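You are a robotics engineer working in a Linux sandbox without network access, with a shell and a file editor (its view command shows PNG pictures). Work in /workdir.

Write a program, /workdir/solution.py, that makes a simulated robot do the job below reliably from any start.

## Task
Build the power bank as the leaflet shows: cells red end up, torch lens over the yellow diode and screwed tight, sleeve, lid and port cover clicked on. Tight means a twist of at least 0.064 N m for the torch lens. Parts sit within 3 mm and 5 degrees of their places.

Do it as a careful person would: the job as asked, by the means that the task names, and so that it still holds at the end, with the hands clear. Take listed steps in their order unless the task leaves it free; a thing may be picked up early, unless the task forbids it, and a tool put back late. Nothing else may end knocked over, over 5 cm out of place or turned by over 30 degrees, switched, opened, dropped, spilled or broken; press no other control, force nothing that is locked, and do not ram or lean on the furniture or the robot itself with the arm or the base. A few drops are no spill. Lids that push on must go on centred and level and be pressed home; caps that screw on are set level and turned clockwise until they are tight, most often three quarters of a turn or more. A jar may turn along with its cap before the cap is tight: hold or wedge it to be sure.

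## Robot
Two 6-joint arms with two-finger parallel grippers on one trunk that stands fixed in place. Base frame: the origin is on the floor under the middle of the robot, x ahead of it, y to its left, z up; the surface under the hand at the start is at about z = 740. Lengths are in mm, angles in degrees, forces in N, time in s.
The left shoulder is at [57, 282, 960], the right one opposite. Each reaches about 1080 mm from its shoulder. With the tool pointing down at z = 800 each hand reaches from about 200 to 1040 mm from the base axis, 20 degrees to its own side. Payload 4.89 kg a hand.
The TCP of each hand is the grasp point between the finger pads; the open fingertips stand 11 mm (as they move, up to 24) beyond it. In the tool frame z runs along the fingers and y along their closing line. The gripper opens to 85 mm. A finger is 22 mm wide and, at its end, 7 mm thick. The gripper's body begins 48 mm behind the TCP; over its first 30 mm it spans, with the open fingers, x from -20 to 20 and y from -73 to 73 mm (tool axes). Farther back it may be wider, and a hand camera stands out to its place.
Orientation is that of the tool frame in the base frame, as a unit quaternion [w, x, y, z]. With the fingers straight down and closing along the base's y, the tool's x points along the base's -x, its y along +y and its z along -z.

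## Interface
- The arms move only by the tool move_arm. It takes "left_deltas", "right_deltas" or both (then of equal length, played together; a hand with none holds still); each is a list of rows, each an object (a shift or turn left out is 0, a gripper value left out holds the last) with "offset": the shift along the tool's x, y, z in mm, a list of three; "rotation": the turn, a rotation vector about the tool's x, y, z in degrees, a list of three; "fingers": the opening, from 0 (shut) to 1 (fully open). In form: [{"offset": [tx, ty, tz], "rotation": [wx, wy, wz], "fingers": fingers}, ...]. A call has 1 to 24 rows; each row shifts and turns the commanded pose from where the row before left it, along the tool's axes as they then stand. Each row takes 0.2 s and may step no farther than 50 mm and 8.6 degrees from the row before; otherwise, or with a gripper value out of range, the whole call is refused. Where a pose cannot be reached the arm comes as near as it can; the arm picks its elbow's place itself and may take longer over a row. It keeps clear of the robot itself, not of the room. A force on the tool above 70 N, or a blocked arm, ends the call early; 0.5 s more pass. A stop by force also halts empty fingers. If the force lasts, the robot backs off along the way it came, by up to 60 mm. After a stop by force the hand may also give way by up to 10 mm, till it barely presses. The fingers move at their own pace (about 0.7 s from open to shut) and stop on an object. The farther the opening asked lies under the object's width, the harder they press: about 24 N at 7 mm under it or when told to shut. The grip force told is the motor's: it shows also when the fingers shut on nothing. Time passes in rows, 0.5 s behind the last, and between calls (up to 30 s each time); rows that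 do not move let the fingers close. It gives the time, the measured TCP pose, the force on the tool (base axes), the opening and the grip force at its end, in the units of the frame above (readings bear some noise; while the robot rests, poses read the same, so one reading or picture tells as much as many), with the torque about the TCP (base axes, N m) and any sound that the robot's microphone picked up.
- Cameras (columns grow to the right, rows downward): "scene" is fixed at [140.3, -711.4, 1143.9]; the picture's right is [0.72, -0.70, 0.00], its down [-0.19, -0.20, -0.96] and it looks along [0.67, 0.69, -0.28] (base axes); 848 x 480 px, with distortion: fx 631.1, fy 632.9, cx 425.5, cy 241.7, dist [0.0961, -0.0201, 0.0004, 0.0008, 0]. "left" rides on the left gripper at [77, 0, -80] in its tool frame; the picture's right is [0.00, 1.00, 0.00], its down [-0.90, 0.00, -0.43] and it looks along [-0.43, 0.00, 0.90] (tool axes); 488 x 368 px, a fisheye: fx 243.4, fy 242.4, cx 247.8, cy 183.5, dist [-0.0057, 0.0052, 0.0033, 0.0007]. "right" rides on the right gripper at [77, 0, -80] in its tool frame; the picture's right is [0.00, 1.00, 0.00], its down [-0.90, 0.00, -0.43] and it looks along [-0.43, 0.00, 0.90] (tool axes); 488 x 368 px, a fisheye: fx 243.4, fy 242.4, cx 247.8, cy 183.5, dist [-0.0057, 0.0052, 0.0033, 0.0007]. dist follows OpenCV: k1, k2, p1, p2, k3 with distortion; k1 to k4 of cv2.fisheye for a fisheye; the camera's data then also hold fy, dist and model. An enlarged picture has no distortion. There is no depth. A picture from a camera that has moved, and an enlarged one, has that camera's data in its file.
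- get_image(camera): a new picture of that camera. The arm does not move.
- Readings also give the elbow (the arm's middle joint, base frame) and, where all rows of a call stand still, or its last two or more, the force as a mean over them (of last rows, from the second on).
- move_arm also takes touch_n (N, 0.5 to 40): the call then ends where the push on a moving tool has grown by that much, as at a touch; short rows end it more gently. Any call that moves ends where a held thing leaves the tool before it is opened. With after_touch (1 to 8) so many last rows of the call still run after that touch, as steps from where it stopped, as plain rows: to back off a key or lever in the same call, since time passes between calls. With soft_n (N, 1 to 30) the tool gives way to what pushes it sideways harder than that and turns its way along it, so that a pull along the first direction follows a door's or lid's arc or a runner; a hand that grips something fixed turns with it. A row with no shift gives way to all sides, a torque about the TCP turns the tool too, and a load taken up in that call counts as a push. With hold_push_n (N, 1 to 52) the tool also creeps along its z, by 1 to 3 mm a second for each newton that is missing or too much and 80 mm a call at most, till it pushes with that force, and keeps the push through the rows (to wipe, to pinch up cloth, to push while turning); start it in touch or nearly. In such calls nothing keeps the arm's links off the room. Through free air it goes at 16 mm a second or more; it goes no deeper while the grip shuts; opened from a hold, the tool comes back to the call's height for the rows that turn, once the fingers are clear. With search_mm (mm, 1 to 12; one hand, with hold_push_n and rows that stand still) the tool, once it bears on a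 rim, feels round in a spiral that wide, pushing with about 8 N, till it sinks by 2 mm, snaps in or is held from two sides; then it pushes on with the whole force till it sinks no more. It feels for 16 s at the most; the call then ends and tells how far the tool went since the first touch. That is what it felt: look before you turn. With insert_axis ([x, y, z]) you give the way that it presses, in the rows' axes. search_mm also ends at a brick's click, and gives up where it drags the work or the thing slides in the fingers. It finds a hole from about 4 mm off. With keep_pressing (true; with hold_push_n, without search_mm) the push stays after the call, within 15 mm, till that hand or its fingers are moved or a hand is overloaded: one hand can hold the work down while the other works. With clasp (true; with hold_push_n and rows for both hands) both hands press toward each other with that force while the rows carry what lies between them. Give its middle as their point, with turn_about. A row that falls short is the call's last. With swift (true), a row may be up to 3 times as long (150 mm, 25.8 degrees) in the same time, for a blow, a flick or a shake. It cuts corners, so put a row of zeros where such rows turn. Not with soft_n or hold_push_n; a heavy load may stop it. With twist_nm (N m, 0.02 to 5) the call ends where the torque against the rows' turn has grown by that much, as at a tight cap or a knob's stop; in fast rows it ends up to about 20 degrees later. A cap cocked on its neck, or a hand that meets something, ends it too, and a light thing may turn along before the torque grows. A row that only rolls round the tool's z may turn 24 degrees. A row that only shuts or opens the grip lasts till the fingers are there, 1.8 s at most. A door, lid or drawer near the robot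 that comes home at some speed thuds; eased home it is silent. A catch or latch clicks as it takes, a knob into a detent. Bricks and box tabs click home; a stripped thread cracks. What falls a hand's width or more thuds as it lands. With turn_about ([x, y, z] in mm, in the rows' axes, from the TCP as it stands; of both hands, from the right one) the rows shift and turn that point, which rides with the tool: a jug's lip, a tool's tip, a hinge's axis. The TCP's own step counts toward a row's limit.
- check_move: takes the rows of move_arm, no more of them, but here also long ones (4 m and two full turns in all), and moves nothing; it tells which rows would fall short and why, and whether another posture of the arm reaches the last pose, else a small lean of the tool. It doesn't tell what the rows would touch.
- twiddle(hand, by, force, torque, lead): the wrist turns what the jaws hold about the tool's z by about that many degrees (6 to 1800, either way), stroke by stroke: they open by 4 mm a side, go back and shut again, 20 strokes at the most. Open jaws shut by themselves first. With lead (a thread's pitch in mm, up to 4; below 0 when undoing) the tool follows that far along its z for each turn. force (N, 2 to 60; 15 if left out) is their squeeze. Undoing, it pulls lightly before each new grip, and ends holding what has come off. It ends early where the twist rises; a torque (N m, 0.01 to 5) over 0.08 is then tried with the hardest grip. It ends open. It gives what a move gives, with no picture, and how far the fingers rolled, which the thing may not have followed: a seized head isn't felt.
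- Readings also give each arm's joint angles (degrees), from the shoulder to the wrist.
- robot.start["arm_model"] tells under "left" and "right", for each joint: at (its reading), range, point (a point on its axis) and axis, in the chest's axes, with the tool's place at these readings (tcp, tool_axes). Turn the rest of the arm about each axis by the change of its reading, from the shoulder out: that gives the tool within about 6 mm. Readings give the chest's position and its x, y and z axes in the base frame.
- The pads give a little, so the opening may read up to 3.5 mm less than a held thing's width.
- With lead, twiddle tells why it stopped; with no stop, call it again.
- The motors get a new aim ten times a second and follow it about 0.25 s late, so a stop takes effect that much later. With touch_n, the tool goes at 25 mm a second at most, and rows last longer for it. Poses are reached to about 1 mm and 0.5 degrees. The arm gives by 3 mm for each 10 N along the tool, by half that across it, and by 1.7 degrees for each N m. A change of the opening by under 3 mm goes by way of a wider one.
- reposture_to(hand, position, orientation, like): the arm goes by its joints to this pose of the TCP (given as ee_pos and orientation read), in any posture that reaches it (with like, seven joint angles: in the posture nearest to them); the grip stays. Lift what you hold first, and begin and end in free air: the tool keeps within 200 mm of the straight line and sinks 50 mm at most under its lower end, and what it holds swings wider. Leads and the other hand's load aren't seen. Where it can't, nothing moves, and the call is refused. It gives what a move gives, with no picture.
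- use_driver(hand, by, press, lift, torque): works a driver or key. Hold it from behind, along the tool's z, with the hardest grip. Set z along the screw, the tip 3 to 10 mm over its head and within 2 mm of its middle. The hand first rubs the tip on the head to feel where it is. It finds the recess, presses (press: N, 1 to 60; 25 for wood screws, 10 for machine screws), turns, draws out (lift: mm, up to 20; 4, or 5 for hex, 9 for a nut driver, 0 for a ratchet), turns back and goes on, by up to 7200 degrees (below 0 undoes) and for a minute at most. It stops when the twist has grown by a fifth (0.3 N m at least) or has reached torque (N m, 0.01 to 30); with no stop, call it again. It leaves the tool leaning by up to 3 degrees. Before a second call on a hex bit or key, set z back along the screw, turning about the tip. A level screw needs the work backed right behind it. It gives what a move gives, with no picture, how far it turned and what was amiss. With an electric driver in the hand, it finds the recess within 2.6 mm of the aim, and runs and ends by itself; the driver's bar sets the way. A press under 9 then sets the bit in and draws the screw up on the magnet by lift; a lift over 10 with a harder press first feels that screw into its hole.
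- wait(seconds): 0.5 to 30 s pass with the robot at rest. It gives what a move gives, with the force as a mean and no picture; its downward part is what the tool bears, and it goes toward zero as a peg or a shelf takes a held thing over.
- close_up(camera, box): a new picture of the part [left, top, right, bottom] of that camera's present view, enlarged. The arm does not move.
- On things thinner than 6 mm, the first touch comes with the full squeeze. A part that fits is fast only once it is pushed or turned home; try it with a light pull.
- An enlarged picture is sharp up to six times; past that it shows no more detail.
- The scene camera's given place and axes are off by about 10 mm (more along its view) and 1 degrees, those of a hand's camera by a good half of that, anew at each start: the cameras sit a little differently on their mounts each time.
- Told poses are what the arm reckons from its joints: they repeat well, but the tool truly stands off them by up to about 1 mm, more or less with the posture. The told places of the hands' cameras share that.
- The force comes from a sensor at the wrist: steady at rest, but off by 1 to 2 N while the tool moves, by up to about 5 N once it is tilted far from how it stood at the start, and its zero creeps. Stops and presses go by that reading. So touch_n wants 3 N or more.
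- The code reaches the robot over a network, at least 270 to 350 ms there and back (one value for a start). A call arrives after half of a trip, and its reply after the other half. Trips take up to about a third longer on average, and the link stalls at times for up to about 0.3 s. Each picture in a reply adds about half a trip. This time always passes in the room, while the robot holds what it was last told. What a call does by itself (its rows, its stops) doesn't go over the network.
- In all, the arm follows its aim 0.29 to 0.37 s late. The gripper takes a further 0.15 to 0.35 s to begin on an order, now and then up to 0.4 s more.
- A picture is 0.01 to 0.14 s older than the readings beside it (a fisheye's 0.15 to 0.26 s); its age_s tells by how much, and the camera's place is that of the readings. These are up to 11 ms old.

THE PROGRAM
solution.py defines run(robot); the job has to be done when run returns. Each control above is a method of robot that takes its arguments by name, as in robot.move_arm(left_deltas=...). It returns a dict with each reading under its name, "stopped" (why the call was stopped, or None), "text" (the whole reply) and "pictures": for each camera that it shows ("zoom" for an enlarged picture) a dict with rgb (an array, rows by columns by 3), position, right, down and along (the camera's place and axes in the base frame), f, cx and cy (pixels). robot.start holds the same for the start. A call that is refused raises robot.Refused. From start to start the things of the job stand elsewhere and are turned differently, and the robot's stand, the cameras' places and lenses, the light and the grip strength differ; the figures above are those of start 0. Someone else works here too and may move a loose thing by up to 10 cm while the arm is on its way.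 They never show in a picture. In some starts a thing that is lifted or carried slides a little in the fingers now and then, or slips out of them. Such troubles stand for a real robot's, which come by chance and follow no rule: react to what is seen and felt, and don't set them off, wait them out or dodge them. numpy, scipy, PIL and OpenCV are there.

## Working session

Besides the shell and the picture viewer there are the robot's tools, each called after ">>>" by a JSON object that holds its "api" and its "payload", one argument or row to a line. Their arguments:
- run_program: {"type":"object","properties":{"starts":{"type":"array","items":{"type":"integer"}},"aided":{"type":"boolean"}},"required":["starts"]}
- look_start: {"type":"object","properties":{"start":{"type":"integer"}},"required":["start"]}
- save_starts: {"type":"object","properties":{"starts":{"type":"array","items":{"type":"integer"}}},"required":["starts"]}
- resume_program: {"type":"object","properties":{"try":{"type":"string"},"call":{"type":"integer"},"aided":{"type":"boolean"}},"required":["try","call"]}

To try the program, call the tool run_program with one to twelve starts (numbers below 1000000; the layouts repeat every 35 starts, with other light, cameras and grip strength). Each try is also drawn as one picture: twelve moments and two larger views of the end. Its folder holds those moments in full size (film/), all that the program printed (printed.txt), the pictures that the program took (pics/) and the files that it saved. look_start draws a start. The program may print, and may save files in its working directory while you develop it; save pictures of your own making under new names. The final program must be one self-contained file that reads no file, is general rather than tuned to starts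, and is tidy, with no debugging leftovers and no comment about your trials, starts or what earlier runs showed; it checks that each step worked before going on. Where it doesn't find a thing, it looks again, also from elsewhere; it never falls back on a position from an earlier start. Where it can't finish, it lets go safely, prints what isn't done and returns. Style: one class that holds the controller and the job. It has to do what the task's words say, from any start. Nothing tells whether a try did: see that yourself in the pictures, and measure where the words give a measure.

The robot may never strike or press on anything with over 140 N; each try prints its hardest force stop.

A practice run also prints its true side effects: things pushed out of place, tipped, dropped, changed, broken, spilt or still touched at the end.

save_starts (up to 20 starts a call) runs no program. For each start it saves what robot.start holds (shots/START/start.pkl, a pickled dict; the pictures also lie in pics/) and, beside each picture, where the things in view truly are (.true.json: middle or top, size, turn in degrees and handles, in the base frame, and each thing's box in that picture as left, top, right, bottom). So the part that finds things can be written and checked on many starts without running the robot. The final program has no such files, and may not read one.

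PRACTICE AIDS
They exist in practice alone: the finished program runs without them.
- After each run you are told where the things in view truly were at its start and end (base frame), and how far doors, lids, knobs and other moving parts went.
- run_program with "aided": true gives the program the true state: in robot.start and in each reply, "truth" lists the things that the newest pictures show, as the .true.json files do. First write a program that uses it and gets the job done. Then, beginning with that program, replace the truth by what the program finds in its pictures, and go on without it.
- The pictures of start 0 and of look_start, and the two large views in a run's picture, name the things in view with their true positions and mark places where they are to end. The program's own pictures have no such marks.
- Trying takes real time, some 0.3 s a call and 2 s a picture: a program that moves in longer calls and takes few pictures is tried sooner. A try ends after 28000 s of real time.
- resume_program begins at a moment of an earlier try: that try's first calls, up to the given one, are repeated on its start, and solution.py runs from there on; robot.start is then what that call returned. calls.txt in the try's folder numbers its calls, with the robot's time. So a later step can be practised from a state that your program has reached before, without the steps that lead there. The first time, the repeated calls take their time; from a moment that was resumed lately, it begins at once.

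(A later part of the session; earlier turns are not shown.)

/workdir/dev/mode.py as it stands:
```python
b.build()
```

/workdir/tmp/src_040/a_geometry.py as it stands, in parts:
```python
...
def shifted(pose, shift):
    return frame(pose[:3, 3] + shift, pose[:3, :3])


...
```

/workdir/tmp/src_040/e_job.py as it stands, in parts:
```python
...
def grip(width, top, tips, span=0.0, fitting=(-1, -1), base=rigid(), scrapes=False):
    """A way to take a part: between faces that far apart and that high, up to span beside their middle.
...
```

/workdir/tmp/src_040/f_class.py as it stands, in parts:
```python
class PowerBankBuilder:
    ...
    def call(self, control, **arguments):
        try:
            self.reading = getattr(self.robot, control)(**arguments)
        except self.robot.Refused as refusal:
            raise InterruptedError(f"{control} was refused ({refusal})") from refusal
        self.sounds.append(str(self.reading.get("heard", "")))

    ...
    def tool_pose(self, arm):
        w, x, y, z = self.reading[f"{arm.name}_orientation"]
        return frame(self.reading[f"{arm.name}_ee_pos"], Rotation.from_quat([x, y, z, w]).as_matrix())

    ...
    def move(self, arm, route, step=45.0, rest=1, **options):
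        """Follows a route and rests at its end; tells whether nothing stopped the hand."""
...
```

```bash
cd /workdir; for s in 50 51 52 53 54 55 57 58 59 60 61; do echo == $s; grep "screw_on" runs/041_start$s/log.txt | cut -c1-220 | awk '{ $2="";$3="";$4=""; print }' | cut -c1-200; done | head -220
```

```text
== 50
292    n0 at [914.6, -183.0, 870.9] F [-0.9, -0.3, 1.6] Tz -0.01 w 38.1 {'fingers rolled': 500.0, 'strokes': 4}
293    n0 at [914.9, -183.4, 870.5] F [-0.9, -0.3, 1.6] Tz -0.01 w 38.1 {'fingers rolled': 500.0, 'strokes': 4}
294    n0 at [915.1, -183.4, 869.3] F [-0.6, -0.8, 1.2] Tz 0.02 w 38.1 the twist at the wrist rose to the torque asked for {'fingers rolled': 182.0, 'strokes': 3}
295    n10 at [915.0, -183.5, 869.1] F [-0.5, -0.7, 1.7] Tz 0.02 w 38.1
296    n1 at [915.0, -183.5, 869.1] F [-0.6, -0.2, 1.8] Tz 0.04 w 24.8
297    n6 at [914.9, -183.5, 869.1] F [-0.8, -1.0, 1.3] Tz 0.08 w 24.8
298    n6 at [914.9, -183.4, 869.1] F [-0.9, 0.7, 0.8] Tz 0.09 w 24.8
299    n6 at [914.9, -183.5, 869.1] F [-0.4, -0.5, 1.3] Tz 0.13 w 24.8
300    n6 at [914.9, -183.5, 869.0] F [-1.3, -0.5, 2.0] Tz 0.11 w 24.8
301    n6 at [914.8, -183.4, 869.0] F [-1.3, -1.0, 1.3] Tz 0.1 w 24.8
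302    n6 at [914.7, -183.5, 869.0] F [-1.3, -0.3, 0.7] Tz 0.08 w 24.8
303    n6 at [914.7, -183.5, 869.0] F [-1.3, -1.0, 0.7] Tz 0.07 w 24.8
304    n6 at [914.7, -183.5, 868.9] F [-1.6, -0.9, 2.2] Tz 0.05 w 24.8
305    n6 at [914.7, -183.5, 868.8] F [-1.4, -0.5, 2.0] Tz 0.07 w 24.8
306    n6 at [914.6, -183.6, 868.9] F [-1.9, -0.7, 1.5] Tz 0.11 w 24.8
307    n6 at [914.3, -183.5, 869.1] F [-1.2, -1.0, 1.2] Tz 0.16 w 24.8
308    n6 at [914.3, -183.5, 869.3] F [-0.8, -0.1, 1.4] Tz 0.13 w 24.8
== 51
345    n0 at [915.3, -133.6, 868.8] F [0.2, -0.5, 0.1] Tz 0.0 w 37.5 {'fingers rolled': 500.0, 'strokes': 4}
346    n0 at [915.4, -134.3, 867.5] F [-0.2, -0.5, 0.1] Tz 0.0 w 37.5 {'fingers rolled': 500.0, 'strokes': 4}
347    n0 at [914.9, -133.4, 867.7] F [0.3, -1.0, 0.3] Tz -0.01 w 37.5 the twist at the wrist rose to the torque asked for {'fingers rolled': 66.0, 'strokes': 3}
348    n14 at [915.0, -133.5, 867.9] F [0.1, -0.7, 0.1] Tz 0.0 w 37.5
349    n1 at [915.2, -133.6, 868.0] F [0.4, -0.9, -0.2] Tz 0.0 w 24.8
350    n6 at [915.1, -133.6, 868.0] F [0.0, -0.7, 0.2] Tz 0.05 w 24.8
351    n6 at [915.0, -133.6, 868.0] F [-0.1, -0.3, -0.3] Tz 0.07 w 24.8
352    n6 at [914.9, -133.6, 868.0] F [-0.1, -0.8, 0.5] Tz 0.08 w 24.8
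353    n6 at [914.9, -133.6, 868.0] F [-0.6, -0.5, 0.2] Tz 0.1 w 24.8
354    n6 at [914.8, -133.6, 868.0] F [-0.2, -0.7, -0.3] Tz 0.11 w 24.8
== 52
375    n0 at [866.2, -82.8, 869.3] F [-0.2, 0.0, -0.1] Tz -0.02 w 37.9 {'fingers rolled': 500.0, 'strokes': 4}
376    n0 at [866.1, -83.5, 868.4] F [-0.1, -0.4, -0.3] Tz 0.0 w 37.9 {'fingers rolled': 500.0, 'strokes': 4}
377    n0 at [866.0, -83.1, 868.2] F [0.4, -0.4, -0.1] Tz 0.0 w 37.7 the twist at the wrist rose to the torque asked for {'fingers rolled': 72.0, 'strokes': 3}
378    n14 at [866.1, -83.1, 868.7] F [0.2, -0.5, -0.2] Tz -0.01 w 37.7
379    n1 at [865.9, -83.1, 868.7] F [0.0, -0.4, -0.1] Tz -0.01 w 24.8
380    n6 at [865.8, -83.1, 868.8] F [-0.4, -0.2, -0.1] Tz 0.04 w 24.4
381    n6 at [865.7, -83.0, 868.7] F [-0.7, -0.1, -0.3] Tz 0.07 w 24.8
382    n6 at [865.6, -83.0, 868.7] F [-0.5, -0.6, -0.4] Tz 0.08 w 24.8
383    n6 at [865.4, -82.8, 868.7] F [-0.3, -0.5, -0.7] Tz 0.08 w 24.8
384    n6 at [865.3, -82.8, 868.7] F [-0.4, -0.3, -0.3] Tz 0.1 w 24.8
385    n6 at [865.2, -82.8, 868.7] F [-0.3, -0.4, -0.3] Tz 0.08 w 24.8
386    n6 at [865.5, -83.3, 868.7] F [-1.7, 0.6, -0.2] Tz 0.12 w 24.8
387    n6 at [865.5, -82.9, 868.4] F [-0.6, -0.5, -0.3] Tz 0.07 w 24.8
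388    n6 at [865.3, -82.9, 868.3] F [-0.2, -0.3, -0.5] Tz 0.08 w 24.8
389    n6 at [865.3, -82.9, 868.3] F [0.0, -0.3, -0.3] Tz 0.05 w 24.8
390    n6 at [865.2, -82.9, 868.3] F [0.0, -0.3, -0.3] Tz 0.06 w 24.8
391    n6 at [865.2, -82.8, 868.3] F [-0.1, -0.2, -0.2] Tz 0.04 w 24.8
392    n6 at [865.1, -82.8, 868.2] F [-0.4, -0.4, -0.5] Tz 0.04 w 24.8
393    n6 at [865.1, -82.8, 868.2] F [-0.2, -0.1, -0.2] Tz 0.02 w 24.8
394    n6 at [865.1, -83.0, 868.2] F [-0.2, -0.6, -0.4] Tz 0.03 w 24.8
395    n6 at [865.5, -82.9, 868.1] F [-0.5, 0.2, -0.6] Tz 0.07 w 24.8
396    n6 at [865.5, -82.8, 868.1] F [-0.5, -0.5, -0.1] Tz 0.11 w 24.8
397    n6 at [865.5, -82.8, 868.1] F [-0.2, -0.4, -0.1] Tz 0.08 w 24.8
398    n6 at [865.5, -82.8, 868.1] F [0.0, -0.6, -0.2] Tz 0.08 w 24.8
399    n6 at [865.5, -82.9, 868.1] F [0.1, -0.7, -0.2] Tz 0.08 w 24.8
400    n6 at [865.5, -82.9, 868.1] F [0.1, -0.5, -0.4] Tz 0.05 w 24.8
401    n6 at [865.5, -82.9, 868.1] F [0.1, -0.5, -0.2] Tz 0.05 w 24.8
402    n6 at [865.5, -82.9, 868.1] F [0.3, -0.2, -0.2] Tz 0.04 w 24.8
403    n6 at [865.5, -82.9, 868.1] F [-0.1, -0.7, -0.4] Tz 0.01 w 24.8
404    n6 at [865.5, -82.9, 868.1] F [0.1, -0.6, -0.3] Tz 0.05 w 24.8
405    n6 at [865.5, -83.0, 868.1] F [0.1, -0.9, -0.4] Tz 0.11 w 24.8
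406    n6 at [865.6, -83.0, 868.0] F [0.0, -1.0, 0.0] Tz 0.1 w 24.8
== 53
285    n0 at [865.5, -82.5, 868.8] F [0.1, -0.2, 0.9] Tz -0.01 w 37.6 {'fingers rolled': 500.0, 'strokes': 4}
286    n0 at [865.5, -83.1, 867.2] F [0.0, 0.0, 0.1] Tz -0.01 w 37.6 {'fingers rolled': 500.0, 'strokes': 4}
287    n0 at [865.6, -82.9, 867.5] F [0.1, -0.3, 0.7] Tz 0.0 w 37.6 the twist at the wrist rose to the torque asked for {'fingers rolled': 72.0, 'strokes': 3}
288    n14 at [865.5, -83.0, 867.7] F [0.5, 0.0, 0.5] Tz -0.01 w 37.6
289    n1 at [865.3, -82.9, 867.7] F [-0.5, -0.2, 0.1] Tz 0.0 w 24.9
290    n6 at [865.2, -83.0, 867.7] F [-0.3, -0.2, 0.2] Tz 0.04 w 24.9
291    n6 at [865.1, -83.0, 867.7] F [-0.5, -0.4, 0.5] Tz 0.08 w 24.4
292    n6 at [865.0, -82.9, 867.7] F [-0.4, 0.0, 0.1] Tz 0.1 w 24.4
293    n6 at [864.9, -82.8, 867.5] F [-0.6, -0.1, 0.5] Tz 0.08 w 24.4
294    n6 at [864.8, -82.9, 867.5] F [-0.3, -0.8, -0.3] Tz 0.09 w 24.9
295    n6 at [865.0, -82.8, 867.5] F [-1.6, 0.0, -0.3] Tz 0.15 w 24.9
== 54
428    n0 at [865.3, -182.8, 869.5] F [0.4, 0.5, 0.1] Tz 0.01 w 37.7 {'fingers rolled': 500.0, 'strokes': 4}
429    n0 at [865.8, -183.1, 868.2] F [0.9, 0.5, -0.5] Tz 0.01 w 37.7 {'fingers rolled': 500.0, 'strokes': 4}
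430    n0 at [866.0, -183.2, 868.5] F [0.4, 0.0, -0.3] Tz 0.0 w 37.7 the twist at the wrist rose to the torque asked for {'fingers rolled': 62.0, 'strokes': 3}
431    n15 at [866.3, -183.1, 868.7] F [0.7, 0.3, -0.6] Tz 0.0 w 37.7
432    n1 at [866.1, -183.2, 868.7] F [-0.1, 0.2, -0.7] Tz 0.0 w 24.9
433    n6 at [866.0, -183.2, 868.7] F [-0.4, -0.1, -0.3] Tz 0.05 w 24.9
434    n6 at [865.9, -183.2, 868.5] F [-0.1, -0.4, -0.1] Tz 0.04 w 24.9
435    n6 at [865.8, -183.2, 868.4] F [0.8, 0.5, 0.4] Tz 0.04 w 24.9
436    n6 at [865.7, -183.2, 868.3] F [-0.1, 0.1, 0.3] Tz 0.07 w 24.9
437    n6 at [865.6, -183.2, 868.3] F [-0.7, -0.2, 0.4] Tz 0.1 w 24.9
438    n6 at [865.4, -183.2, 868.3] F [-0.2, 0.1, -0.2] Tz 0.08 w 24.9
439    n6 at [865.6, -183.3, 868.2] F [-1.4, -0.7, -0.4] Tz 0.13 w 24.9
440    n6 at [865.4, -183.2, 868.1] F [-0.9, -0.3, -0.7] Tz 0.17 w 24.9
== 55
278    n0 at [864.5, -32.0, 868.5] F [0.2, 0.5, 0.4] Tz 0.02 w 37.4 {'fingers rolled': 500.0, 'strokes': 4}
279    n0 at [864.6, -32.8, 867.9] F [0.1, 0.3, 0.0] Tz 0.01 w 37.4 {'fingers rolled': 500.0, 'strokes': 4}
280    n0 at [864.4, -32.7, 867.5] F [0.0, 0.4, 0.7] Tz 0.01 w 37.4 the twist at the wrist rose to the torque asked for {'fingers rolled': 61.0, 'strokes': 3}
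281    n16 at [864.6, -32.7, 867.5] F [0.1, 0.3, 0.3] Tz 0.0 w 37.4
282    n1 at [864.5, -32.7, 867.6] F [0.1, 0.2, 0.4] Tz 0.01 w 25.0
283    n6 at [864.4, -32.7, 867.6] F [-0.1, 0.3, 0.1] Tz 0.1 w 25.0
== 57
323    n0 at [866.7, -33.6, 870.0] F [-1.0, 0.8, -0.5] Tz 0.01 w 37.6 {'fingers rolled': 500.0, 'strokes': 4}
324    n0 at [867.3, -33.8, 868.4] F [-0.9, 0.6, -0.4] Tz 0.01 w 37.6 {'fingers rolled': 500.0, 'strokes': 4}
325    n0 at [867.4, -33.1, 868.8] F [-0.8, 0.9, -0.1] Tz 0.03 w 37.6 the twist at the wrist rose to the torque asked for {'fingers rolled': 62.0, 'strokes': 3}
326    n16 at [867.3, -33.2, 869.2] F [-0.8, 0.7, -0.3] Tz 0.01 w 37.6
327    n1 at [866.9, -33.3, 869.2] F [-1.7, 0.1, -0.4] Tz -0.01 w 24.8
328    n6 at [866.8, -33.3, 869.0] F [-1.7, 0.3, -0.3] Tz 0.1 w 24.8
329    n6 at [866.8, -33.2, 869.0] F [-1.8, 0.3, -0.6] Tz 0.13 w 24.8
330    n6 at [866.8, -33.2, 868.9] F [-1.4, 0.4, -0.5] Tz 0.11 w 24.8
== 58
279    n0 at [865.5, -33.1, 869.5] F [0.0, 0.7, -0.8] Tz -0.01 w 37.6 {'fingers rolled': 500.0, 'strokes': 4}
280    n0 at [865.9, -32.8, 868.0] F [-0.8, 1.0, -1.0] Tz 0.0 w 37.6 {'fingers rolled': 500.0, 'strokes': 4}
281    n0 at [865.8, -33.0, 867.9] F [-0.7, 0.5, -0.7] Tz 0.0 w 37.6 the twist at the wrist rose to the torque asked for {'fingers rolled': 61.0, 'strokes': 3}
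282    n16 at [865.7, -33.2, 867.9] F [-0.3, 0.8, -0.8] Tz 0.0 w 37.6
283    n1 at [865.8, -33.1, 868.1] F [0.0, 1.2, -0.7] Tz 0.0 w 24.9
284    n6 at [865.7, -33.2, 868.1] F [-0.4, 1.1, -0.7] Tz 0.06 w 24.9
285    n6 at [865.5, -33.1, 868.1] F [-0.8, 1.1, -0.6] Tz 0.09 w 24.9
286    n6 at [865.4, -33.2, 868.1] F [-1.3, 0.8, -0.8] Tz 0.11 w 24.9
287    n6 at [865.4, -33.2, 868.1] F [-0.7, 1.0, -0.4] Tz 0.08 w 24.9
288    n6 at [865.4, -33.2, 868.2] F [-0.8, 0.6, -0.8] Tz 0.08 w 24.9
289    n6 at [865.4, -33.2, 868.2] F [-0.7, 0.7, -0.8] Tz 0.07 w 24.9
290    n6 at [865.4, -33.2, 868.2] F [-0.9, 0.6, -0.9] Tz 0.06 w 24.9
291    n6 at [865.4, -33.2, 868.2] F [-0.8, 0.7, -0.7] Tz 0.03 w 24.9
292    n6 at [865.4, -33.2, 868.1] F [-1.0, 1.0, -1.0] Tz 0.09 w 24.9
293    n6 at [865.6, -33.0, 868.1] F [-1.7, 1.0, -1.0] Tz 0.12 w 24.9
294    n6 at [865.5, -33.1, 868.1] F [-1.3, 0.6, -0.6] Tz 0.12 w 24.9
== 59
293    n0 at [866.4, -82.4, 872.6] F [0.6, -0.1, 0.5] Tz -0.01 w 37.5 {'fingers rolled': 500.0, 'strokes': 4}
294    n0 at [866.8, -82.3, 871.7] F [0.5, 0.2, 0.4] Tz -0.01 w 37.2 {'fingers rolled': 500.0, 'strokes': 4}
295    n0 at [866.7, -83.1, 871.8] F [0.7, 0.1, 0.8] Tz -0.02 w 37.2 the twist at the wrist rose to the torque asked for {'fingers rolled': 176.0, 'strokes': 3}
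296    n9 at [866.6, -83.1, 871.6] F [0.7, 0.0, 0.6] Tz -0.02 w 37.2
297    n1 at [866.5, -83.1, 871.6] F [0.7, 0.2, 0.6] Tz -0.01 w 24.3
298    n6 at [866.4, -83.1, 871.6] F [-0.1, 0.0, 0.5] Tz 0.08 w 24.3
== 60
304    n0 at [865.1, -183.6, 868.3] F [0.0, 0.0, -0.1] Tz -0.02 w 37.6 {'fingers rolled': 500.0, 'strokes': 4}
305    n0 at [865.1, -183.7, 867.5] F [-0.1, -0.7, 0.2] Tz -0.03 w 37.6 {'fingers rolled': 500.0, 'strokes': 4}
306    n0 at [864.9, -183.4, 867.7] F [0.1, -0.5, 0.1] Tz -0.02 w 37.6 the twist at the wrist rose to the torque asked for {'fingers rolled': 61.0, 'strokes': 3}
307    n15 at [865.0, -183.3, 867.9] F [0.0, -0.7, 0.1] Tz -0.02 w 37.6
308    n1 at [865.1, -183.3, 867.9] F [-0.3, -0.6, 0.1] Tz -0.01 w 24.8
309    n6 at [865.0, -183.3, 867.9] F [-0.4, 0.0, 0.3] Tz 0.05 w 24.8
310    n6 at [864.9, -183.3, 867.9] F [-0.7, -0.6, -0.1] Tz 0.07 w 24.8
311    n6 at [864.7, -183.2, 867.9] F [-0.4, 0.2, 0.3] Tz 0.12 w 24.8
312    n6 at [864.6, -183.2, 867.9] F [-0.5, -0.3, -0.2] Tz 0.14 w 24.8
== 61
284    n0 at [864.5, -83.8, 869.0] F [0.4, 1.1, 0.4] Tz -0.01 w 38.1 {'fingers rolled': 500.0, 'strokes': 4}
285    n0 at [865.2, -84.1, 867.2] F [0.5, 1.5, 0.2] Tz -0.01 w 38.1 {'fingers rolled': 500.0, 'strokes': 4}
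286    n0 at [865.3, -84.1, 867.4] F [0.8, 1.0, 0.0] Tz 0.01 w 38.1 the twist at the wrist rose to the torque asked for {'fingers rolled': 51.0, 'strokes': 3}
287    n14 at [865.4, -84.1, 867.3] F [1.2, 1.8, 0.4] Tz 0.0 w 38.1
288    n1 at [865.4, -84.1, 867.4] F [0.5, 1.8, 0.2] Tz 0.0 w 24.8
289    n6 at [865.3, -84.1, 867.4] F [-0.1, 1.4, -0.1] Tz 0.03 w 24.8
290    n6 at [865.3, -84.1, 867.4] F [0.6, 0.9, -0.2] Tz 0.03 w 24.8
291    n6 at [865.2, -84.1, 867.4] F [0.3, 1.2, 0.1] Tz 0.04 w 24.8
292    n6 at [865.1, -84.1, 867.4] F [0.3, 1.4, 0.3] Tz 0.03 w 24.8
293    n6 at [865.1, -84.1, 867.4] F [0.4, 1.5, 0.6] Tz 0.02 w 24.8
294    n6 at [865.1, -84.1, 867.4] F [0.2, 1.2, 0.2] Tz 0.02 w 24.8
295    n6 at [865.1, -84.1, 867.4] F [0.2, 1.1, 0.2] Tz 0.06 w 24.8
296    n6 at [865.0, -84.1, 867.4] F [0.3, 1.8, 0.4] Tz 0.09 w 24.8
297    n6 at [864.9, -84.1, 867.4] F [-0.1, 1.5, 0.3] Tz 0.08 w 24.8
298    n6 at [864.9, -84.1, 867.4] F [0.0, 1.7, 0.1] Tz 0.09 w 24.8
299    n6 at [864.9, -84.1, 867.4] F [0.2, 1.6, 0.0] Tz 0.08 w 24.8
300    n6 at [864.9, -84.0, 867.3] F [-0.2, 1.5, 0.5] Tz 0.06 w 24.8
301    n6 at [864.9, -84.0, 867.3] F [0.4, 1.4, -0.1] Tz 0.07 w 24.8
302    n6 at [864.9, -84.0, 867.3] F [0.6, 1.3, 0.1] Tz 0.04 w 24.8
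303    n6 at [865.0, -84.0, 867.4] F [0.4, 1.3, 0.4] Tz 0.01 w 24.8
304    n6 at [865.0, -84.0, 867.4] F [0.0, 1.0, 0.4] Tz 0.02 w 24.8
305    n6 at [865.0, -84.0, 867.4] F [0.1, 1.7, 0.2] Tz 0.01 w 24.8
306    n6 at [865.0, -84.0, 867.4] F [-0.1, 1.6, 0.1] Tz 0.05 w 24.8
307    n6 at [865.0, -84.0, 867.3] F [0.1, 1.8, -0.5] Tz 0.1 w 24.8
308    n6 at [865.0, -84.0, 867.3] F [0.0, 1.5, 0.2] Tz 0.09 w 24.8
309    n6 at [865.1, -84.0, 867.3] F [0.2, 1.2, 0.6] Tz 0.07 w 24.8
310    n6 at [865.1, -84.0, 867.3] F [0.9, 1.4, -0.2] Tz 0.07 w 24.8
311    n6 at [865.1, -84.0, 867.3] F [0.3, 1.7, 0.3] Tz 0.05 w 24.8
312    n6 at [865.1, -84.0, 867.3] F [0.4, 1.0, 0.7] Tz 0.04 w 24.8
313    n6 at [865.1, -84.0, 867.4] F [-0.1, 1.2, 0.1] Tz 0.04 w 24.8
314    n6 at [865.2, -84.1, 867.4] F [0.3, 1.4, 0.2] Tz 0.02 w 24.8
315    n6 at [865.2, -84.1, 867.4] F [1.3, 1.7, 0.0] Tz 0.0 w 24.8
316    n6 at [865.2, -84.1, 867.4] F [0.0, 1.4, 0.4] Tz 0.04 w 24.4
317    n6 at [865.2, -84.1, 867.4] F [-0.1, 1.7, 0.4] Tz 0.1 w 24.8
318    n6 at [865.2, -84.1, 867.4] F [0.2, 1.6, -0.2] Tz 0.11 w 24.8
```

```bash
cd /workdir; cat dev/wrap.py; ls runs/040_start17/states | tail -30; tail -5 runs/040_start17/calls.txt | cut -c1-300; grep -n "twiddle" runs/040_start17/calls.txt | cut -c1-400; ls runs/040_start17/pics | tail
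```

```text
"""dev wrapper: logs calls, views, fits and states"""
import sys,pickle,time,traceback,os,importlib,copy
sys.path.insert(0,'/workdir/dev')
import numpy as np, cv2
import core
from core import *
np.set_printoptions(suppress=True,linewidth=200,precision=2)
def desc(T): return 'None' if T is None else f"{T[:3,3]} yaw {heading(T[:3,0]):.1f} tilt {slant(T[:3,2]):.1f}"
NAMES={'cell':'battery cell','deep holder':'deep cell','shallow holder':'shallow cell','sleeve':'case sleeve','lid':'top lid','jig':'bottom s'}
class Spy:
    def __init__(s,robot,n=0):
        s.r=robot; s.start=robot.start; s.Refused=robot.Refused; s.n=n; s.pics=0; s.log=open('log.txt','w',buffering=1); s.owner=None; s.t0=time.time(); s.truth=None; s.sabotage=lambda part:False; s.rng=np.random.default_rng()
    def __getattr__(s,name):
        f=getattr(s.r,name)
        def g(**kw):
            who='>'.join([fr.name for fr in traceback.extract_stack()[:-1] if fr.filename.endswith('core.py') and fr.name not in('call','run','build','carry_out','attempt','move','<listcomp>')][-3:])
            arm=name=='move_arm' and [a for a in s.owner.arms if a.name+'_deltas' in kw][0]
            if arm and arm.load and who.endswith('travel') and s.sabotage(arm.load):
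                rows=kw[arm.name+'_deltas']; k=min(len(rows)-1,int(s.rng.choice([1,2,2,3,3,4,5,7])))
                rows=[dict(x) for x in rows[:k+3]]; rows[k]['fingers']=min(1,(arm.load.width+8)/85)
                f(**{arm.name+'_deltas':rows}); s.n+=1; print('    DROPPED',arm.load.kind.name,'row',k,file=s.log); print('(test drop',arm.load.kind.name,k,')')
                r=dict(f(**{arm.name+'_deltas':[{'fingers':0}]})); r['stopped']='test drop'; s.n+=1
            else:
                r=f(**kw); s.n+=1
            if name=='close_up':
                z=dict(r['pictures']['zoom']); h=kw['camera']; z['jpg']=cv2.imencode('.png',z.pop('rgb'))[1]; z.update(hand=h,who=who,call=s.n,truth=r.get('truth')); s.truth=r.get('truth')
                b=s.owner; arm=[a for a in b.arms if a.name==h][0]; z.update(tool=b.tool_pose(arm),w=b.opening(arm),mount=arm.mount.copy())
                pickle.dump(z,open('shots.stream','ab')); print(f'{s.n} pic#{s.pics} {h} {who}',file=s.log); s.pics+=1
            else:
                h=kw.get('hand') or ('left' if 'left_deltas' in kw else 'right')
                ex={k:v for k,v in r.items() if not k.startswith(('left_','right_','chest','stopped in')) and 'joints allow' not in k and k not in ('time','stopped','text','pictures','truth')}
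                st=r['stopped'] or ''; st='TOUCH' if 'as was asked' in st and 'hand on' not in st else st
                print(f"{s.n} t{r['time']:.0f}/{time.time()-s.t0:.0f} {h[0]} {who} n{len(kw.get(h+'_deltas',[]))} at {r[h+'_ee_pos']} F {r[h+'_wrist_force']} Tz {r[h+'_ft_torque'][2]} w {r[h+'_grip_width']}",st,ex or '',file=s.log)
            return r
        return g
class Dev(core.PowerBankBuilder):
    def say(s,*a): print('   ',*a,file=s.robot.log)
    def look(s,*a):
        v=super().look(*a); v.n=s.robot.pics-1; v.truth=s.robot.truth; return v
    def true_of(s,view,kind,pose):
        T=getattr(view,'truth',None) or []; T=T if isinstance(T,list) else T.get('things',[])
        c=carried(pose,kind.height/2*UP); T=[t for t in T if NAMES.get(kind.name,kind.name) in t['name']]
        if not T: return ''
        t=min(T,key=lambda t:norm(c-t['centre'])); return f"| mid {c.round(1)} true {t['centre']} {t['yaw']} {t['tilt']}"
    def measure(s,view,kind,guess,spread,others,*a,**k):
        r=super().measure(view,kind,guess,spread,others,*a,**k)
        pickle.dump(('measure',view.n,kind.name,guess,spread,others,a,r),open('fits.stream','ab'))
        s.say('measure',kind.name,desc(r),'' if r is None else f"d {(inv(guess)@r)[:3,3]} {turn_between(guess,r)} sc {LAST.get(id(r),0):.2f}",s.true_of(view,kind,guess if r is None else r)); return r
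    def detect(s,view,kind,guess,radius,others,*a):
        r=super().detect(view,kind,guess,radius,others,*a)
        pickle.dump(('detect',view.n,kind.name,guess,radius,others,a,[f.pose for f in r]),open('fits.stream','ab'))
        if radius<100: s.say('detect',kind.name,[f'{desc(f.pose)} sc {f.score:.2f}' for f in r[:1]],s.true_of(view,kind,r[0].pose if r else guess))
        return r
    def inspect(s,arm,part):
        before=part.pose; t=time.process_time(); others=s.things(part); r=super().inspect(arm,part); f=LASTFIT[0]
        pickle.dump((s.robot.pics-5,part.kind.name,before,s.bench,[(p.kind.name,p.pose) for p in s.parts if p is not part],part.pose if r else None),open('inspects.stream','ab'))
        s.say('INSPECT',part.kind.name,'pics',s.robot.pics-5,'from',middle_of(part.kind,before),'->',r,f and f"{desc(f.pose)} sc {f.score:.2f} vis {f.visible:.2f} {f.model.tilts}",r and desc(part.pose),s.true_of(Record(truth=s.robot.truth),part.kind,part.pose),f'{time.process_time()-t:.0f}s'); return r
    def examine(s,views,part):
        LASTFIT[0]=super().examine(views,part); return LASTFIT[0]
    def likeliest(s,part,fits,count,play):
        r=super().likeliest(part,fits,count,play)
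        if count==2: s.say('candidates',[f"{middle_of(part.kind,f.pose).round()} tilt {slant(f.pose[:3,2]):.0f} sc {f.score:.2f}" for f in r])
        return r
    def glance(s,arm,part):
        before=part.pose; r=super().glance(arm,part)
        if part.model or not r: s.say('glance',r,'moved',middle_of(part.kind,part.pose)-middle_of(part.kind,before),turn_between(before,part.pose),'sc',round(LAST['score'],2),s.true_of(Record(truth=s.robot.truth),part.kind,part.pose))
        return r
    def search(s,kind,spots):
        pickle.dump((s.robot.pics,kind.name,spots,s.bench,[(p.kind.name,p.pose) for p in s.parts]),open('searches.stream','ab')); s.say('SEARCH',kind.name,len(spots),np.round(spots[0])); super().search(kind,spots); s.say('SEARCH END missing',s.missing(kind.name))
    def add_sightings(s,views):
        n=len(s.parts); super().add_sightings(views)
        for p in s.parts[n:]: s.say('found',p.kind.name,desc(p.pose))
    def plan(s,part,*a):
        t=time.process_time(); p=super().plan(part,*a)
        s.say('plan','fit' if a[1] else f'aside{slant(a[0][0][:3,2]):.0f}',part.kind.name,desc(part.pose),f'{time.process_time()-t:.1f}s',p and f"{p.arm.name} cost {p.cost:.1f} grasp {p.grasp.tool[:3,3]} tilt {slant(-p.grasp.tool[:3,2]):.0f} open {p.grasp.opening} rolls {posture(p.arm,p.pick).roll:.0f} {posture(p.arm,p.place).roll:.0f}"); return p
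    def lower(s,arm,pose,*a,**k):
        r=super().lower(arm,pose,*a,**k); t=s.tool_pose(arm); s.say('lowered',r,'off',t[:3,3]-pose[:3,3],turn_between(pose,t),f'slack {posture(arm,pose).slack:.0f}'); return r
    def calibrate(s,arm):
        super().calibrate(arm); s.say('mount',arm.name,arm.mount[:3,3],turn_between(np.eye(4),arm.mount),'bench',desc(s.bench))
    def save(s):
        os.makedirs('states',exist_ok=True); pickle.dump({k:v for k,v in vars(s).items() if k not in('robot',)},open(f'states/{s.robot.n}.pkl','wb'))
    def carry_out(s,step):
        s.save(); s.say(f'===== STEP {s.steps_done} {step.name} at call {s.robot.n} real {time.time()-s.robot.t0:.0f}'); super().carry_out(step)
    def attempt(s,step):
        s.save(); s.say('attempt at call',s.robot.n)
        try: return super().attempt(step)
        except (InterruptedError,RuntimeError) as e: s.say('TROUBLE',e); raise
LAST={}
_fit=core.fit_model
def fit_logged(*a,**k):
    r=_fit(*a,**k); LAST[id(r.pose)]=LAST['score']=r.score; return r
core.fit_model=fit_logged
LASTFIT=[None]
def make(robot,state=None):
    if state is None:
        spy=Spy(robot); b=Dev(spy)
    else:
        spy=Spy(robot,int(os.path.basename(state)[:-4])); b=Dev.__new__(Dev); vars(b).update(pickle.load(open(state,'rb'))); b.robot=spy
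        for p in b.parts: 
            p.kind=KINDS[p.kind.name]
    spy.owner=b; return b,spy
def main(robot):
    state=None
    if 'right' not in (robot.start.get('pictures') or {}): state=open('/workdir/dev/resume.txt').read().strip()
    b,spy=make(robot,state)
    try:
        mode=open('/workdir/dev/mode.py').read(); env=dict(globals(),b=b,spy=spy); exec(mode,env)
    except Exception: traceback.print_exc(file=sys.stdout); traceback.print_exc(file=spy.log)
    print('calls',spy.n,'pics',spy.pics,'real s',round(time.time()-spy.t0),'cpu',round(time.process_time()))
338.pkl
353.pkl
362.pkl
376.pkl
394.pkl
412.pkl
430.pkl
448.pkl
466.pkl
484.pkl
496.pkl
517.pkl
536.pkl
565.pkl
608.pkl
628.pkl
636.pkl
659.pkl
679.pkl
725.pkl
743.pkl
754 2566.7 s move_arm
755 2569.8 s move_arm
756 2570.1 s close_up
757 2575.0 s move_arm
758 2577.0 s move_arm
688:688 2309.1 s twiddle
689:689 2347.8 s twiddle
690:690 2368.7 s twiddle
805_zoom.json
805_zoom.png
807_zoom.json
807_zoom.png
810_zoom.json
810_zoom.png
814_zoom.json
814_zoom.png
820_zoom.json
820_zoom.png
```

```bash
cd /workdir; echo /workdir/runs/040_start17/states/679.pkl > dev/resume.txt; cat > dev/mode.py <<'E'
b.reading=spy.start
print(spy.start['text'])
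arm=b.arms[0]; arm.aim=b.tool_pose(arm); arm.load=None
b.call('wait',seconds=1); print(b.reading['right_wrist_force'],b.reading['right_ft_torque'])
z0=arm.aim.copy()
b.grip(arm,0)
for dz in (0,1,2,3,4,6,8,12):
    b.move(arm,[shifted(z0,dz*UP)],step=2,rest=4); print(dz,b.tool_pose(arm)[:3,3],b.reading['right_wrist_force'],b.reading['right_ft_torque'],b.reading.get('heard'))
r=spy.close_up(camera='scene',box=[300,150,600,400]) if False else None
r=spy.r.get_image(camera='scene')
for t in (r.get('truth') or []): print(t['name'],t['centre'],t['yaw'],t['tilt'])
r=spy.r.get_image(camera='right')
for t in (r.get('truth') or []): print(t['name'],t['centre'],t['yaw'],t['tilt'])
E
cat solution.py
```

```text
import sys; sys.path.insert(0,'/workdir/dev')
import wrap
def run(robot):
    wrap.main(robot)
```

>>> {"api": "resume_program", "payload": {
  "try": "040_start17",
  "call": 690,
  "aided": true
}}

```text
start 17: the program ran to its end; ended at 2389 s after 12 calls; force stops 0; side effects: pb lens is still touched; picture: runs/042_start17/film.png
truly, at the start (base frame, mm): minus plate middle [760.0, -200.0, 757.0], turned -90.0 degrees; deep cell holder middle [825.0, -195.0, 763.0], turned -86.0 degrees; battery cell middle [755.0, 297.0, 780.0], turned -66.0 degrees; battery cell middle [745.0, 213.0, 780.0], turned -43.0 degrees; battery cell middle [745.0, 171.0, 780.0], turned 4.0 degrees; battery cell middle [745.0, 129.0, 780.0], turned 51.0 degrees; battery cell middle [745.0, 87.0, 780.0], turned 98.0 degrees; battery cell middle [805.0, 255.0, 780.0], turned 145.0 degrees; battery cell middle [805.0, 213.0, 780.0], turned -168.0 degrees; battery cell middle [805.0, 171.0, 780.0], turned -121.0 degrees; battery cell middle [805.0, 129.0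, 780.0], turned -74.0 degrees; battery cell middle [805.0, 87.0, 780.0], turned -27.0 degrees; shallow cell holder middle [694.0, -59.0, 756.0], turned 34.0 degrees; plus plate middle [842.0, -340.0, 757.0], turned -90.0 degrees; circuit board middle [925.0, -200.0, 760.0], turned -90.0 degrees; case sleeve middle [915.0, 240.0, 785.0], turned -90.0 degrees
truly, at the end (base frame, mm): deep cell holder middle [864.0, -45.0, 769.0], turned -90.0 degrees; battery cell middle [853.0, -88.0, 786.0], turned -94.0 degrees; battery cell middle [854.0, -45.0, 786.0], turned -70.0 degrees; battery cell middle [854.0, -2.0, 786.0], turned -19.0 degrees; battery cell middle [853.0, -66.0, 786.0], turned 118.0 degrees; battery cell middle [854.0, -24.0, 786.0], turned -153.0 degrees; shallow cell holder middle [864.0, -45.0, 819.0], turned 90.0 degrees; circuit board middle [864.0, -45.0, 826.0], turned -90.0 degrees; case sleeve middle [865.0, -46.0, 806.0], turned -90.0 degrees; top lid middle [865.0, -46.0, 848.0], turned -90.0 degrees; torch lens middle [865.0, -84.0, 859.0], turned -60.0 degrees; port cover middle [911.0, -349.0, 753.0], turned -5.0 degrees; bottom shell middle [865.0, -45.0, 753.0], turned -90.0 degrees; beige job board middle [845.0, -45.0, 772.0], turned -90.0 degrees; power bank leaflet middle [1109.0, -57.0, 873.0], turned -91.0 degrees
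 [-16.8, -13.5, 0.0, 120.1, 106.7, 89.9, -16.7]
left_elbow: [-33.1, 385.1, 1373.1]
right_ee_pos: [865.1, -82.5, 867.8]
right_orientation: [-0.001, -0.205, 0.979, -0.005]
right_wrist_force: [1.7, -1.1, 1.2]
right_ft_torque: [0.15, 0.22, 0.03]
right_grip_width: 24.8
right_grip_force: 40.1
right_joint angles: [14.0, 61.8, 0.0, 35.7, 97.4, 90.5, -9.6]
right_elbow: [422.1, -322.0, 1161.0]
chest position: [0.1, 0.2, 960.1]
chest axes: [[1.0, 0.0, 0.0], [0.0, 1.0, 0.0], [0.0, 0.0, 1.0]]
heard: pop
fingers rolled: 72.0
strokes: 3
stopped: it has come off its thread and is still held
[1.4, -1.1, 0.9] [0.16, 0.17, 0.02]
0 [865.1 -82.5 867.8] [1.6, -0.8, 1.1] [0.11, 0.2, 0.02] None
1 [865.2 -82.6 868.9] [1.5, -1.3, 1.3] [0.2, 0.22, 0.03] None
2 [865.3 -82.8 869.5] [1.5, -0.9, 0.1] [0.13, 0.2, 0.01] None
3 [865.3 -83.  870.4] [1.6, -0.9, 0.2] [0.16, 0.24, 0.01] None
4 [865.2 -82.9 871.6] [1.6, -1.1, 0.2] [0.16, 0.24, 0.03] None
6 [865.3 -82.8 873.2] [1.4, -1.0, 0.1] [0.14, 0.2, 0.03] None
8 [865.3 -83.  875.3] [1.7, -1.0, -0.1] [0.14, 0.25, 0.02] None
12 [865.4 -83.1 879.6] [1.9, -1.3, -0.1] [0.21, 0.28, 0.02] None
deep cell holder [864.0, -45.0, 769.0] -90.0 0
battery cell [853.0, -88.0, 786.0] -94.0 0
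battery cell [854.0, -45.0, 786.0] -70.0 0
battery cell [854.0, -2.0, 786.0] -19.0 0
battery cell [875.0, -67.0, 786.0] 30.0 0
battery cell [875.0, -24.0, 786.0] 91.0 0
battery cell [853.0, -66.0, 786.0] 118.0 0
battery cell [854.0, -24.0, 786.0] -153.0 0
battery cell [875.0, -88.0, 786.0] -155.0 0
battery cell [875.0, -45.0, 786.0] -112.0 0
battery cell [875.0, -2.0, 786.0] -52.0 0
shallow cell holder [864.0, -45.0, 819.0] 90.0 0
plus plate [865.0, -45.0, 822.0] -90.0 0
circuit board [864.0, -45.0, 826.0] -90.0 0
case sleeve [865.0, -46.0, 806.0] -90.0 0
top lid [865.0, -46.0, 848.0] -90.0 0
deep cell holder [864.0, -45.0, 769.0] -90.0 0
battery cell [853.0, -88.0, 786.0] -94.0 0
battery cell [854.0, -45.0, 786.0] -70.0 0
battery cell [854.0, -2.0, 786.0] -19.0 0
battery cell [853.0, -66.0, 786.0] 118.0 0
battery cell [854.0, -24.0, 786.0] -153.0 0
shallow cell holder [864.0, -45.0, 819.0] 90.0 0
circuit board [864.0, -45.0, 826.0] -90.0 0
case sleeve [865.0, -46.0, 806.0] -90.0 0
top lid [865.0, -46.0, 848.0] -90.0 0
torch lens [865.0, -84.0, 859.0] -60.0 0
port cover [911.0, -349.0, 753.0] -5.0 0
bottom shell [865.0, -45.0, 753.0] -90.0 0
beige job board [845.0, -45.0, 772.0] -90.0 0
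power bank leaflet [1109.0, -57.0, 873.0] -91.0 0
calls 689 pics 0 real s 37 cpu 1
```

```bash
cd /workdir; for f in runs/041_start*/log.txt runs/040_start17/log.txt; do echo == $f; grep -E "heard|===== STEP 1[5-8]" $f | cut -c1-200 | sed -e 's/ at \[[^]]*\]//' | awk '/STEP 15/{p=1} p' ; done
```

```text
== runs/041_start50/log.txt
    ===== STEP 15 sleeve at call 223 real 811
242 t613/865 r fit>insert>lower n4 F [0.1, -0.8, 0.1] Tz 0.02 w 51.4 TOUCH {'heard': 'snap'}
    ===== STEP 16 lid at call 250 real 893
275 t702/961 r fit>fasten>click_home n4 F [-1.8, -0.2, 18.2] Tz 0.0 w 51.4  {'heard': 'snap'}
    ===== STEP 17 torch lens at call 281 real 977
    ===== STEP 18 port cover at call 311 real 1190
321 t904/1210 r fit>insert>lower n6 F [-1.5, -1.2, -0.2] Tz 0.02 w 11.9 TOUCH {'heard': 'snap'}
== runs/041_start51/log.txt
    ===== STEP 15 sleeve at call 271 real 979
292 t781/1034 r fit>insert>lower n4 F [1.4, 1.3, 0.4] Tz 0.03 w 51.5 TOUCH {'heard': 'snap'}
    ===== STEP 16 lid at call 300 real 1056
328 t874/1141 r fit>fasten>click_home n4 F [0.3, 0.5, 16.4] Tz 0.01 w 51.5  {'heard': 'snap'}
    ===== STEP 17 torch lens at call 334 real 1158
    ===== STEP 18 port cover at call 357 real 1321
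367 t1050/1340 r fit>insert>lower n6 F [0.2, -0.7, 0.8] Tz 0.03 w 12.1 TOUCH {'heard': 'snap'}
== runs/041_start52/log.txt
    ===== STEP 15 sleeve at call 244 real 936
258 t699/974 l fit>fasten>click_home n4 F [-1.8, 3.3, 4.6] Tz 0.03 w 51.7  {'heard': 'snap'}
    ===== STEP 16 lid at call 264 real 1001
341 t1036/1362 r fit>fasten>click_home n4 F [-0.9, -1.3, 16.2] Tz 0.0 w 51.7  {'heard': 'snap'}
    ===== STEP 17 torch lens at call 347 real 1376
    ===== STEP 18 port cover at call 409 real 1696
417 t1335/1715 r fit>insert>lower n6 F [-0.6, -0.6, 0.2] Tz 0.0 w 12.0 TOUCH {'heard': 'snap'}
== runs/041_start53/log.txt
    ===== STEP 15 sleeve at call 229 real 837
241 t607/872 l fit>insert>lower n4 F [0.0, -0.9, -0.8] Tz 0.04 w 51.7 TOUCH {'heard': 'snap'}
    ===== STEP 16 lid at call 249 real 893
267 t659/944 l fit>fasten>click_home n4 F [-1.4, -2.3, 15.4] Tz 0.03 w 51.7  {'heard': 'snap'}
    ===== STEP 17 torch lens at call 273 real 960
    ===== STEP 18 port cover at call 298 real 1134
353 t967/1260 r fit>insert>lower n6 F [1.2, -1.1, 1.1] Tz 0.02 w 12.1  {'heard': 'snap'}
== runs/041_start54/log.txt
    ===== STEP 15 sleeve at call 298 real 1221
389 t1266/1636 r fit>insert>lower n4 F [1.0, -0.3, -1.0] Tz 0.03 w 51.6 TOUCH {'heard': 'snap'}
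    ===== STEP 16 lid at call 397 real 1655
411 t1310/1690 r fit>fasten>click_home n4 F [-1.4, 1.0, 13.6] Tz -0.02 w 51.6  {'heard': 'snap'}
    ===== STEP 17 torch lens at call 417 real 1706
    ===== STEP 18 port cover at call 443 real 1891
461 t1519/1927 r fit>insert>lower n6 F [3.0, -1.3, -1.1] Tz 0.02 w 11.9 TOUCH {'heard': 'snap'}
== runs/041_start55/log.txt
    ===== STEP 15 sleeve at call 225 real 818
237 t572/864 l fit>insert>lower n4 F [2.5, -0.4, -1.2] Tz 0.01 w 51.5 TOUCH {'heard': 'snap'}
    ===== STEP 16 lid at call 245 real 885
260 t617/925 l fit>fasten>click_home n4 F [-1.1, 0.7, 15.8] Tz 0.02 w 51.5  {'heard': 'snap'}
    ===== STEP 17 torch lens at call 266 real 939
    ===== STEP 18 port cover at call 286 real 1101
296 t791/1120 r fit>insert>lower n6 F [0.4, 0.5, 1.1] Tz 0.01 w 12.1 TOUCH {'heard': 'snap'}
== runs/041_start56/log.txt
    ===== STEP 15 sleeve at call 227 real 829
239 t588/878 l fit>insert>lower n4 F [2.1, -1.5, -2.1] Tz 0.01 w 51.6 TOUCH {'heard': 'snap'}
    ===== STEP 16 lid at call 247 real 927
267 t642/984 l fit>fasten>click_home n4 F [-2.0, -0.5, 15.5] Tz -0.01 w 51.6  {'heard': 'snap'}
    ===== STEP 17 torch lens at call 273 real 999
285 t688/1034 r fit>fasten>screw_on n0 F [0.2, -1.3, -0.3] Tz -0.01 w 24.8 it has come off its thread and is still held {'heard': 'pop', 'fingers rolled': 60.0, 'strokes': 1}
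    ===== STEP 18 port cover at call 333 real 1352
343 t888/1372 r fit>insert>lower n6 F [-0.7, -0.5, -0.2] Tz 0.02 w 12.0 TOUCH {'heard': 'snap'}
== runs/041_start57/log.txt
    ===== STEP 15 sleeve at call 271 real 947
283 t738/990 l fit>insert>lower n4 F [-1.4, 0.9, -1.5] Tz 0.0 w 51.6 TOUCH {'heard': 'snap'}
    ===== STEP 16 lid at call 291 real 1010
305 t782/1052 l fit>fasten>click_home n4 F [-0.4, -1.1, 14.0] Tz 0.02 w 51.6  {'heard': 'snap'}
    ===== STEP 17 torch lens at call 311 real 1069
    ===== STEP 18 port cover at call 333 real 1232
343 t959/1250 r fit>insert>lower n6 F [0.6, 0.8, -0.5] Tz 0.0 w 12.0 TOUCH {'heard': 'snap'}
== runs/041_start58/log.txt
    ===== STEP 15 sleeve at call 227 real 821
239 t582/867 l fit>insert>lower n4 F [-1.9, -0.1, -0.7] Tz 0.02 w 51.7 TOUCH {'heard': 'snap'}
    ===== STEP 16 lid at call 246 real 901
261 t625/948 l fit>fasten>click_home n4 F [0.5, -1.8, 14.6] Tz 0.0 w 51.7  {'heard': 'snap'}
    ===== STEP 17 torch lens at call 267 real 965
    ===== STEP 18 port cover at call 297 real 1168
316 t848/1209 l fit>insert>lower n6 F [-0.4, 0.1, 0.7] Tz 0.02 w 12.0 TOUCH {'heard': 'snap'}
== runs/041_start59/log.txt
    ===== STEP 15 sleeve at call 237 real 845
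249 t619/888 l fit>insert>lower n4 F [-1.0, -2.5, -1.4] Tz 0.01 w 51.6 TOUCH {'heard': 'snap'}
    ===== STEP 16 lid at call 257 real 912
275 t671/961 l fit>fasten>click_home n4 F [-1.0, -1.9, 16.1] Tz -0.04 w 51.6  {'heard': 'snap'}
    ===== STEP 17 torch lens at call 281 real 977
    ===== STEP 18 port cover at call 301 real 1146
311 t846/1170 r fit>insert>lower n6 F [-0.7, -2.2, 0.8] Tz -0.01 w 12.0 TOUCH {'heard': 'snap'}
== runs/041_start60/log.txt
    ===== STEP 15 sleeve at call 242 real 955
261 t709/1014 r fit>insert>lower n4 F [-1.4, -1.5, -1.6] Tz 0.01 w 51.6 TOUCH {'heard': 'snap'}
    ===== STEP 16 lid at call 269 real 1035
287 t760/1093 r fit>fasten>click_home n4 F [-2.1, 0.7, 16.3] Tz -0.05 w 51.6  {'heard': 'snap'}
    ===== STEP 17 torch lens at call 293 real 1108
    ===== STEP 18 port cover at call 315 real 1265
325 t941/1284 r fit>insert>lower n6 F [0.9, 0.1, 0.5] Tz -0.03 w 12.0 TOUCH {'heard': 'snap'}
== runs/041_start61/log.txt
    ===== STEP 15 sleeve at call 229 real 836
241 t604/884 l fit>insert>lower n4 F [0.4, -1.5, -1.7] Tz 0.03 w 51.4 TOUCH {'heard': 'snap'}
    ===== STEP 16 lid at call 251 real 940
266 t660/985 l fit>fasten>click_home n4 F [-2.5, -0.3, 15.5] Tz 0.01 w 51.4  {'heard': 'snap'}
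    ===== STEP 17 torch lens at call 272 real 1002
    ===== STEP 18 port cover at call 321 real 1254
329 t891/1270 r fit>insert>lower n6 F [-0.1, 0.8, 0.2] Tz 0.03 w 11.8 TOUCH {'heard': 'snap'}
== runs/040_start17/log.txt
    ===== STEP 15 sleeve at call 496 real 501
528 t1639/649 l fit>insert>lower n4 F [1.7, -2.0, -1.1] Tz 0.05 w 51.4 TOUCH {'heard': 'snap'}
    ===== STEP 16 lid at call 536 real 691
653 t2160/1185 r fit>fasten>click_home n4 F [1.3, -0.4, 17.2] Tz 0.02 w 51.4  {'heard': 'snap'}
    ===== STEP 17 torch lens at call 659 real 1198
690 t2369/1397 r fit>fasten>screw_on n0 F [1.7, -1.1, 1.2] Tz 0.03 w 24.8 it has come off its thread and is still held {'heard': 'pop', 'fingers rolled': 72.0, 'strokes': 3}
    ===== STEP 18 port cover at call 725 real 1547
752 t2563/1665 r fit>insert>lower n6 F [1.9, -1.0, 1.6] Tz 0.05 w 11.8 TOUCH {'heard': 'snap'}
```

```bash
cd /workdir; cat > dev/mode.py <<'E'
b.reading=spy.start
arm=b.arms[0]; arm.aim=b.tool_pose(arm); arm.load=None
z0=arm.aim.copy()
def go(d,tag=''):
    b.move(arm,[shifted(z0,np.array(d,float))],step=2,rest=4); print(tag,d,b.tool_pose(arm)[:3,3]-z0[:3,3],b.reading['right_wrist_force'],b.reading['right_ft_torque'],b.reading.get('heard'))
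b.grip(arm,0)
for dz in (0,-2,-4,-6,-3,0,1,2,3,2,1,0,-1,-2,0,2,4,6,4,2,0,-2,0,2,4,6,8,10,12,14): go((0,0,dz))
r=spy.r.get_image(camera='right')
for t in (r.get('truth') or []): print(t['name'],t['centre'],t['yaw'],t['tilt'])
E
```

```text
(no output)
```

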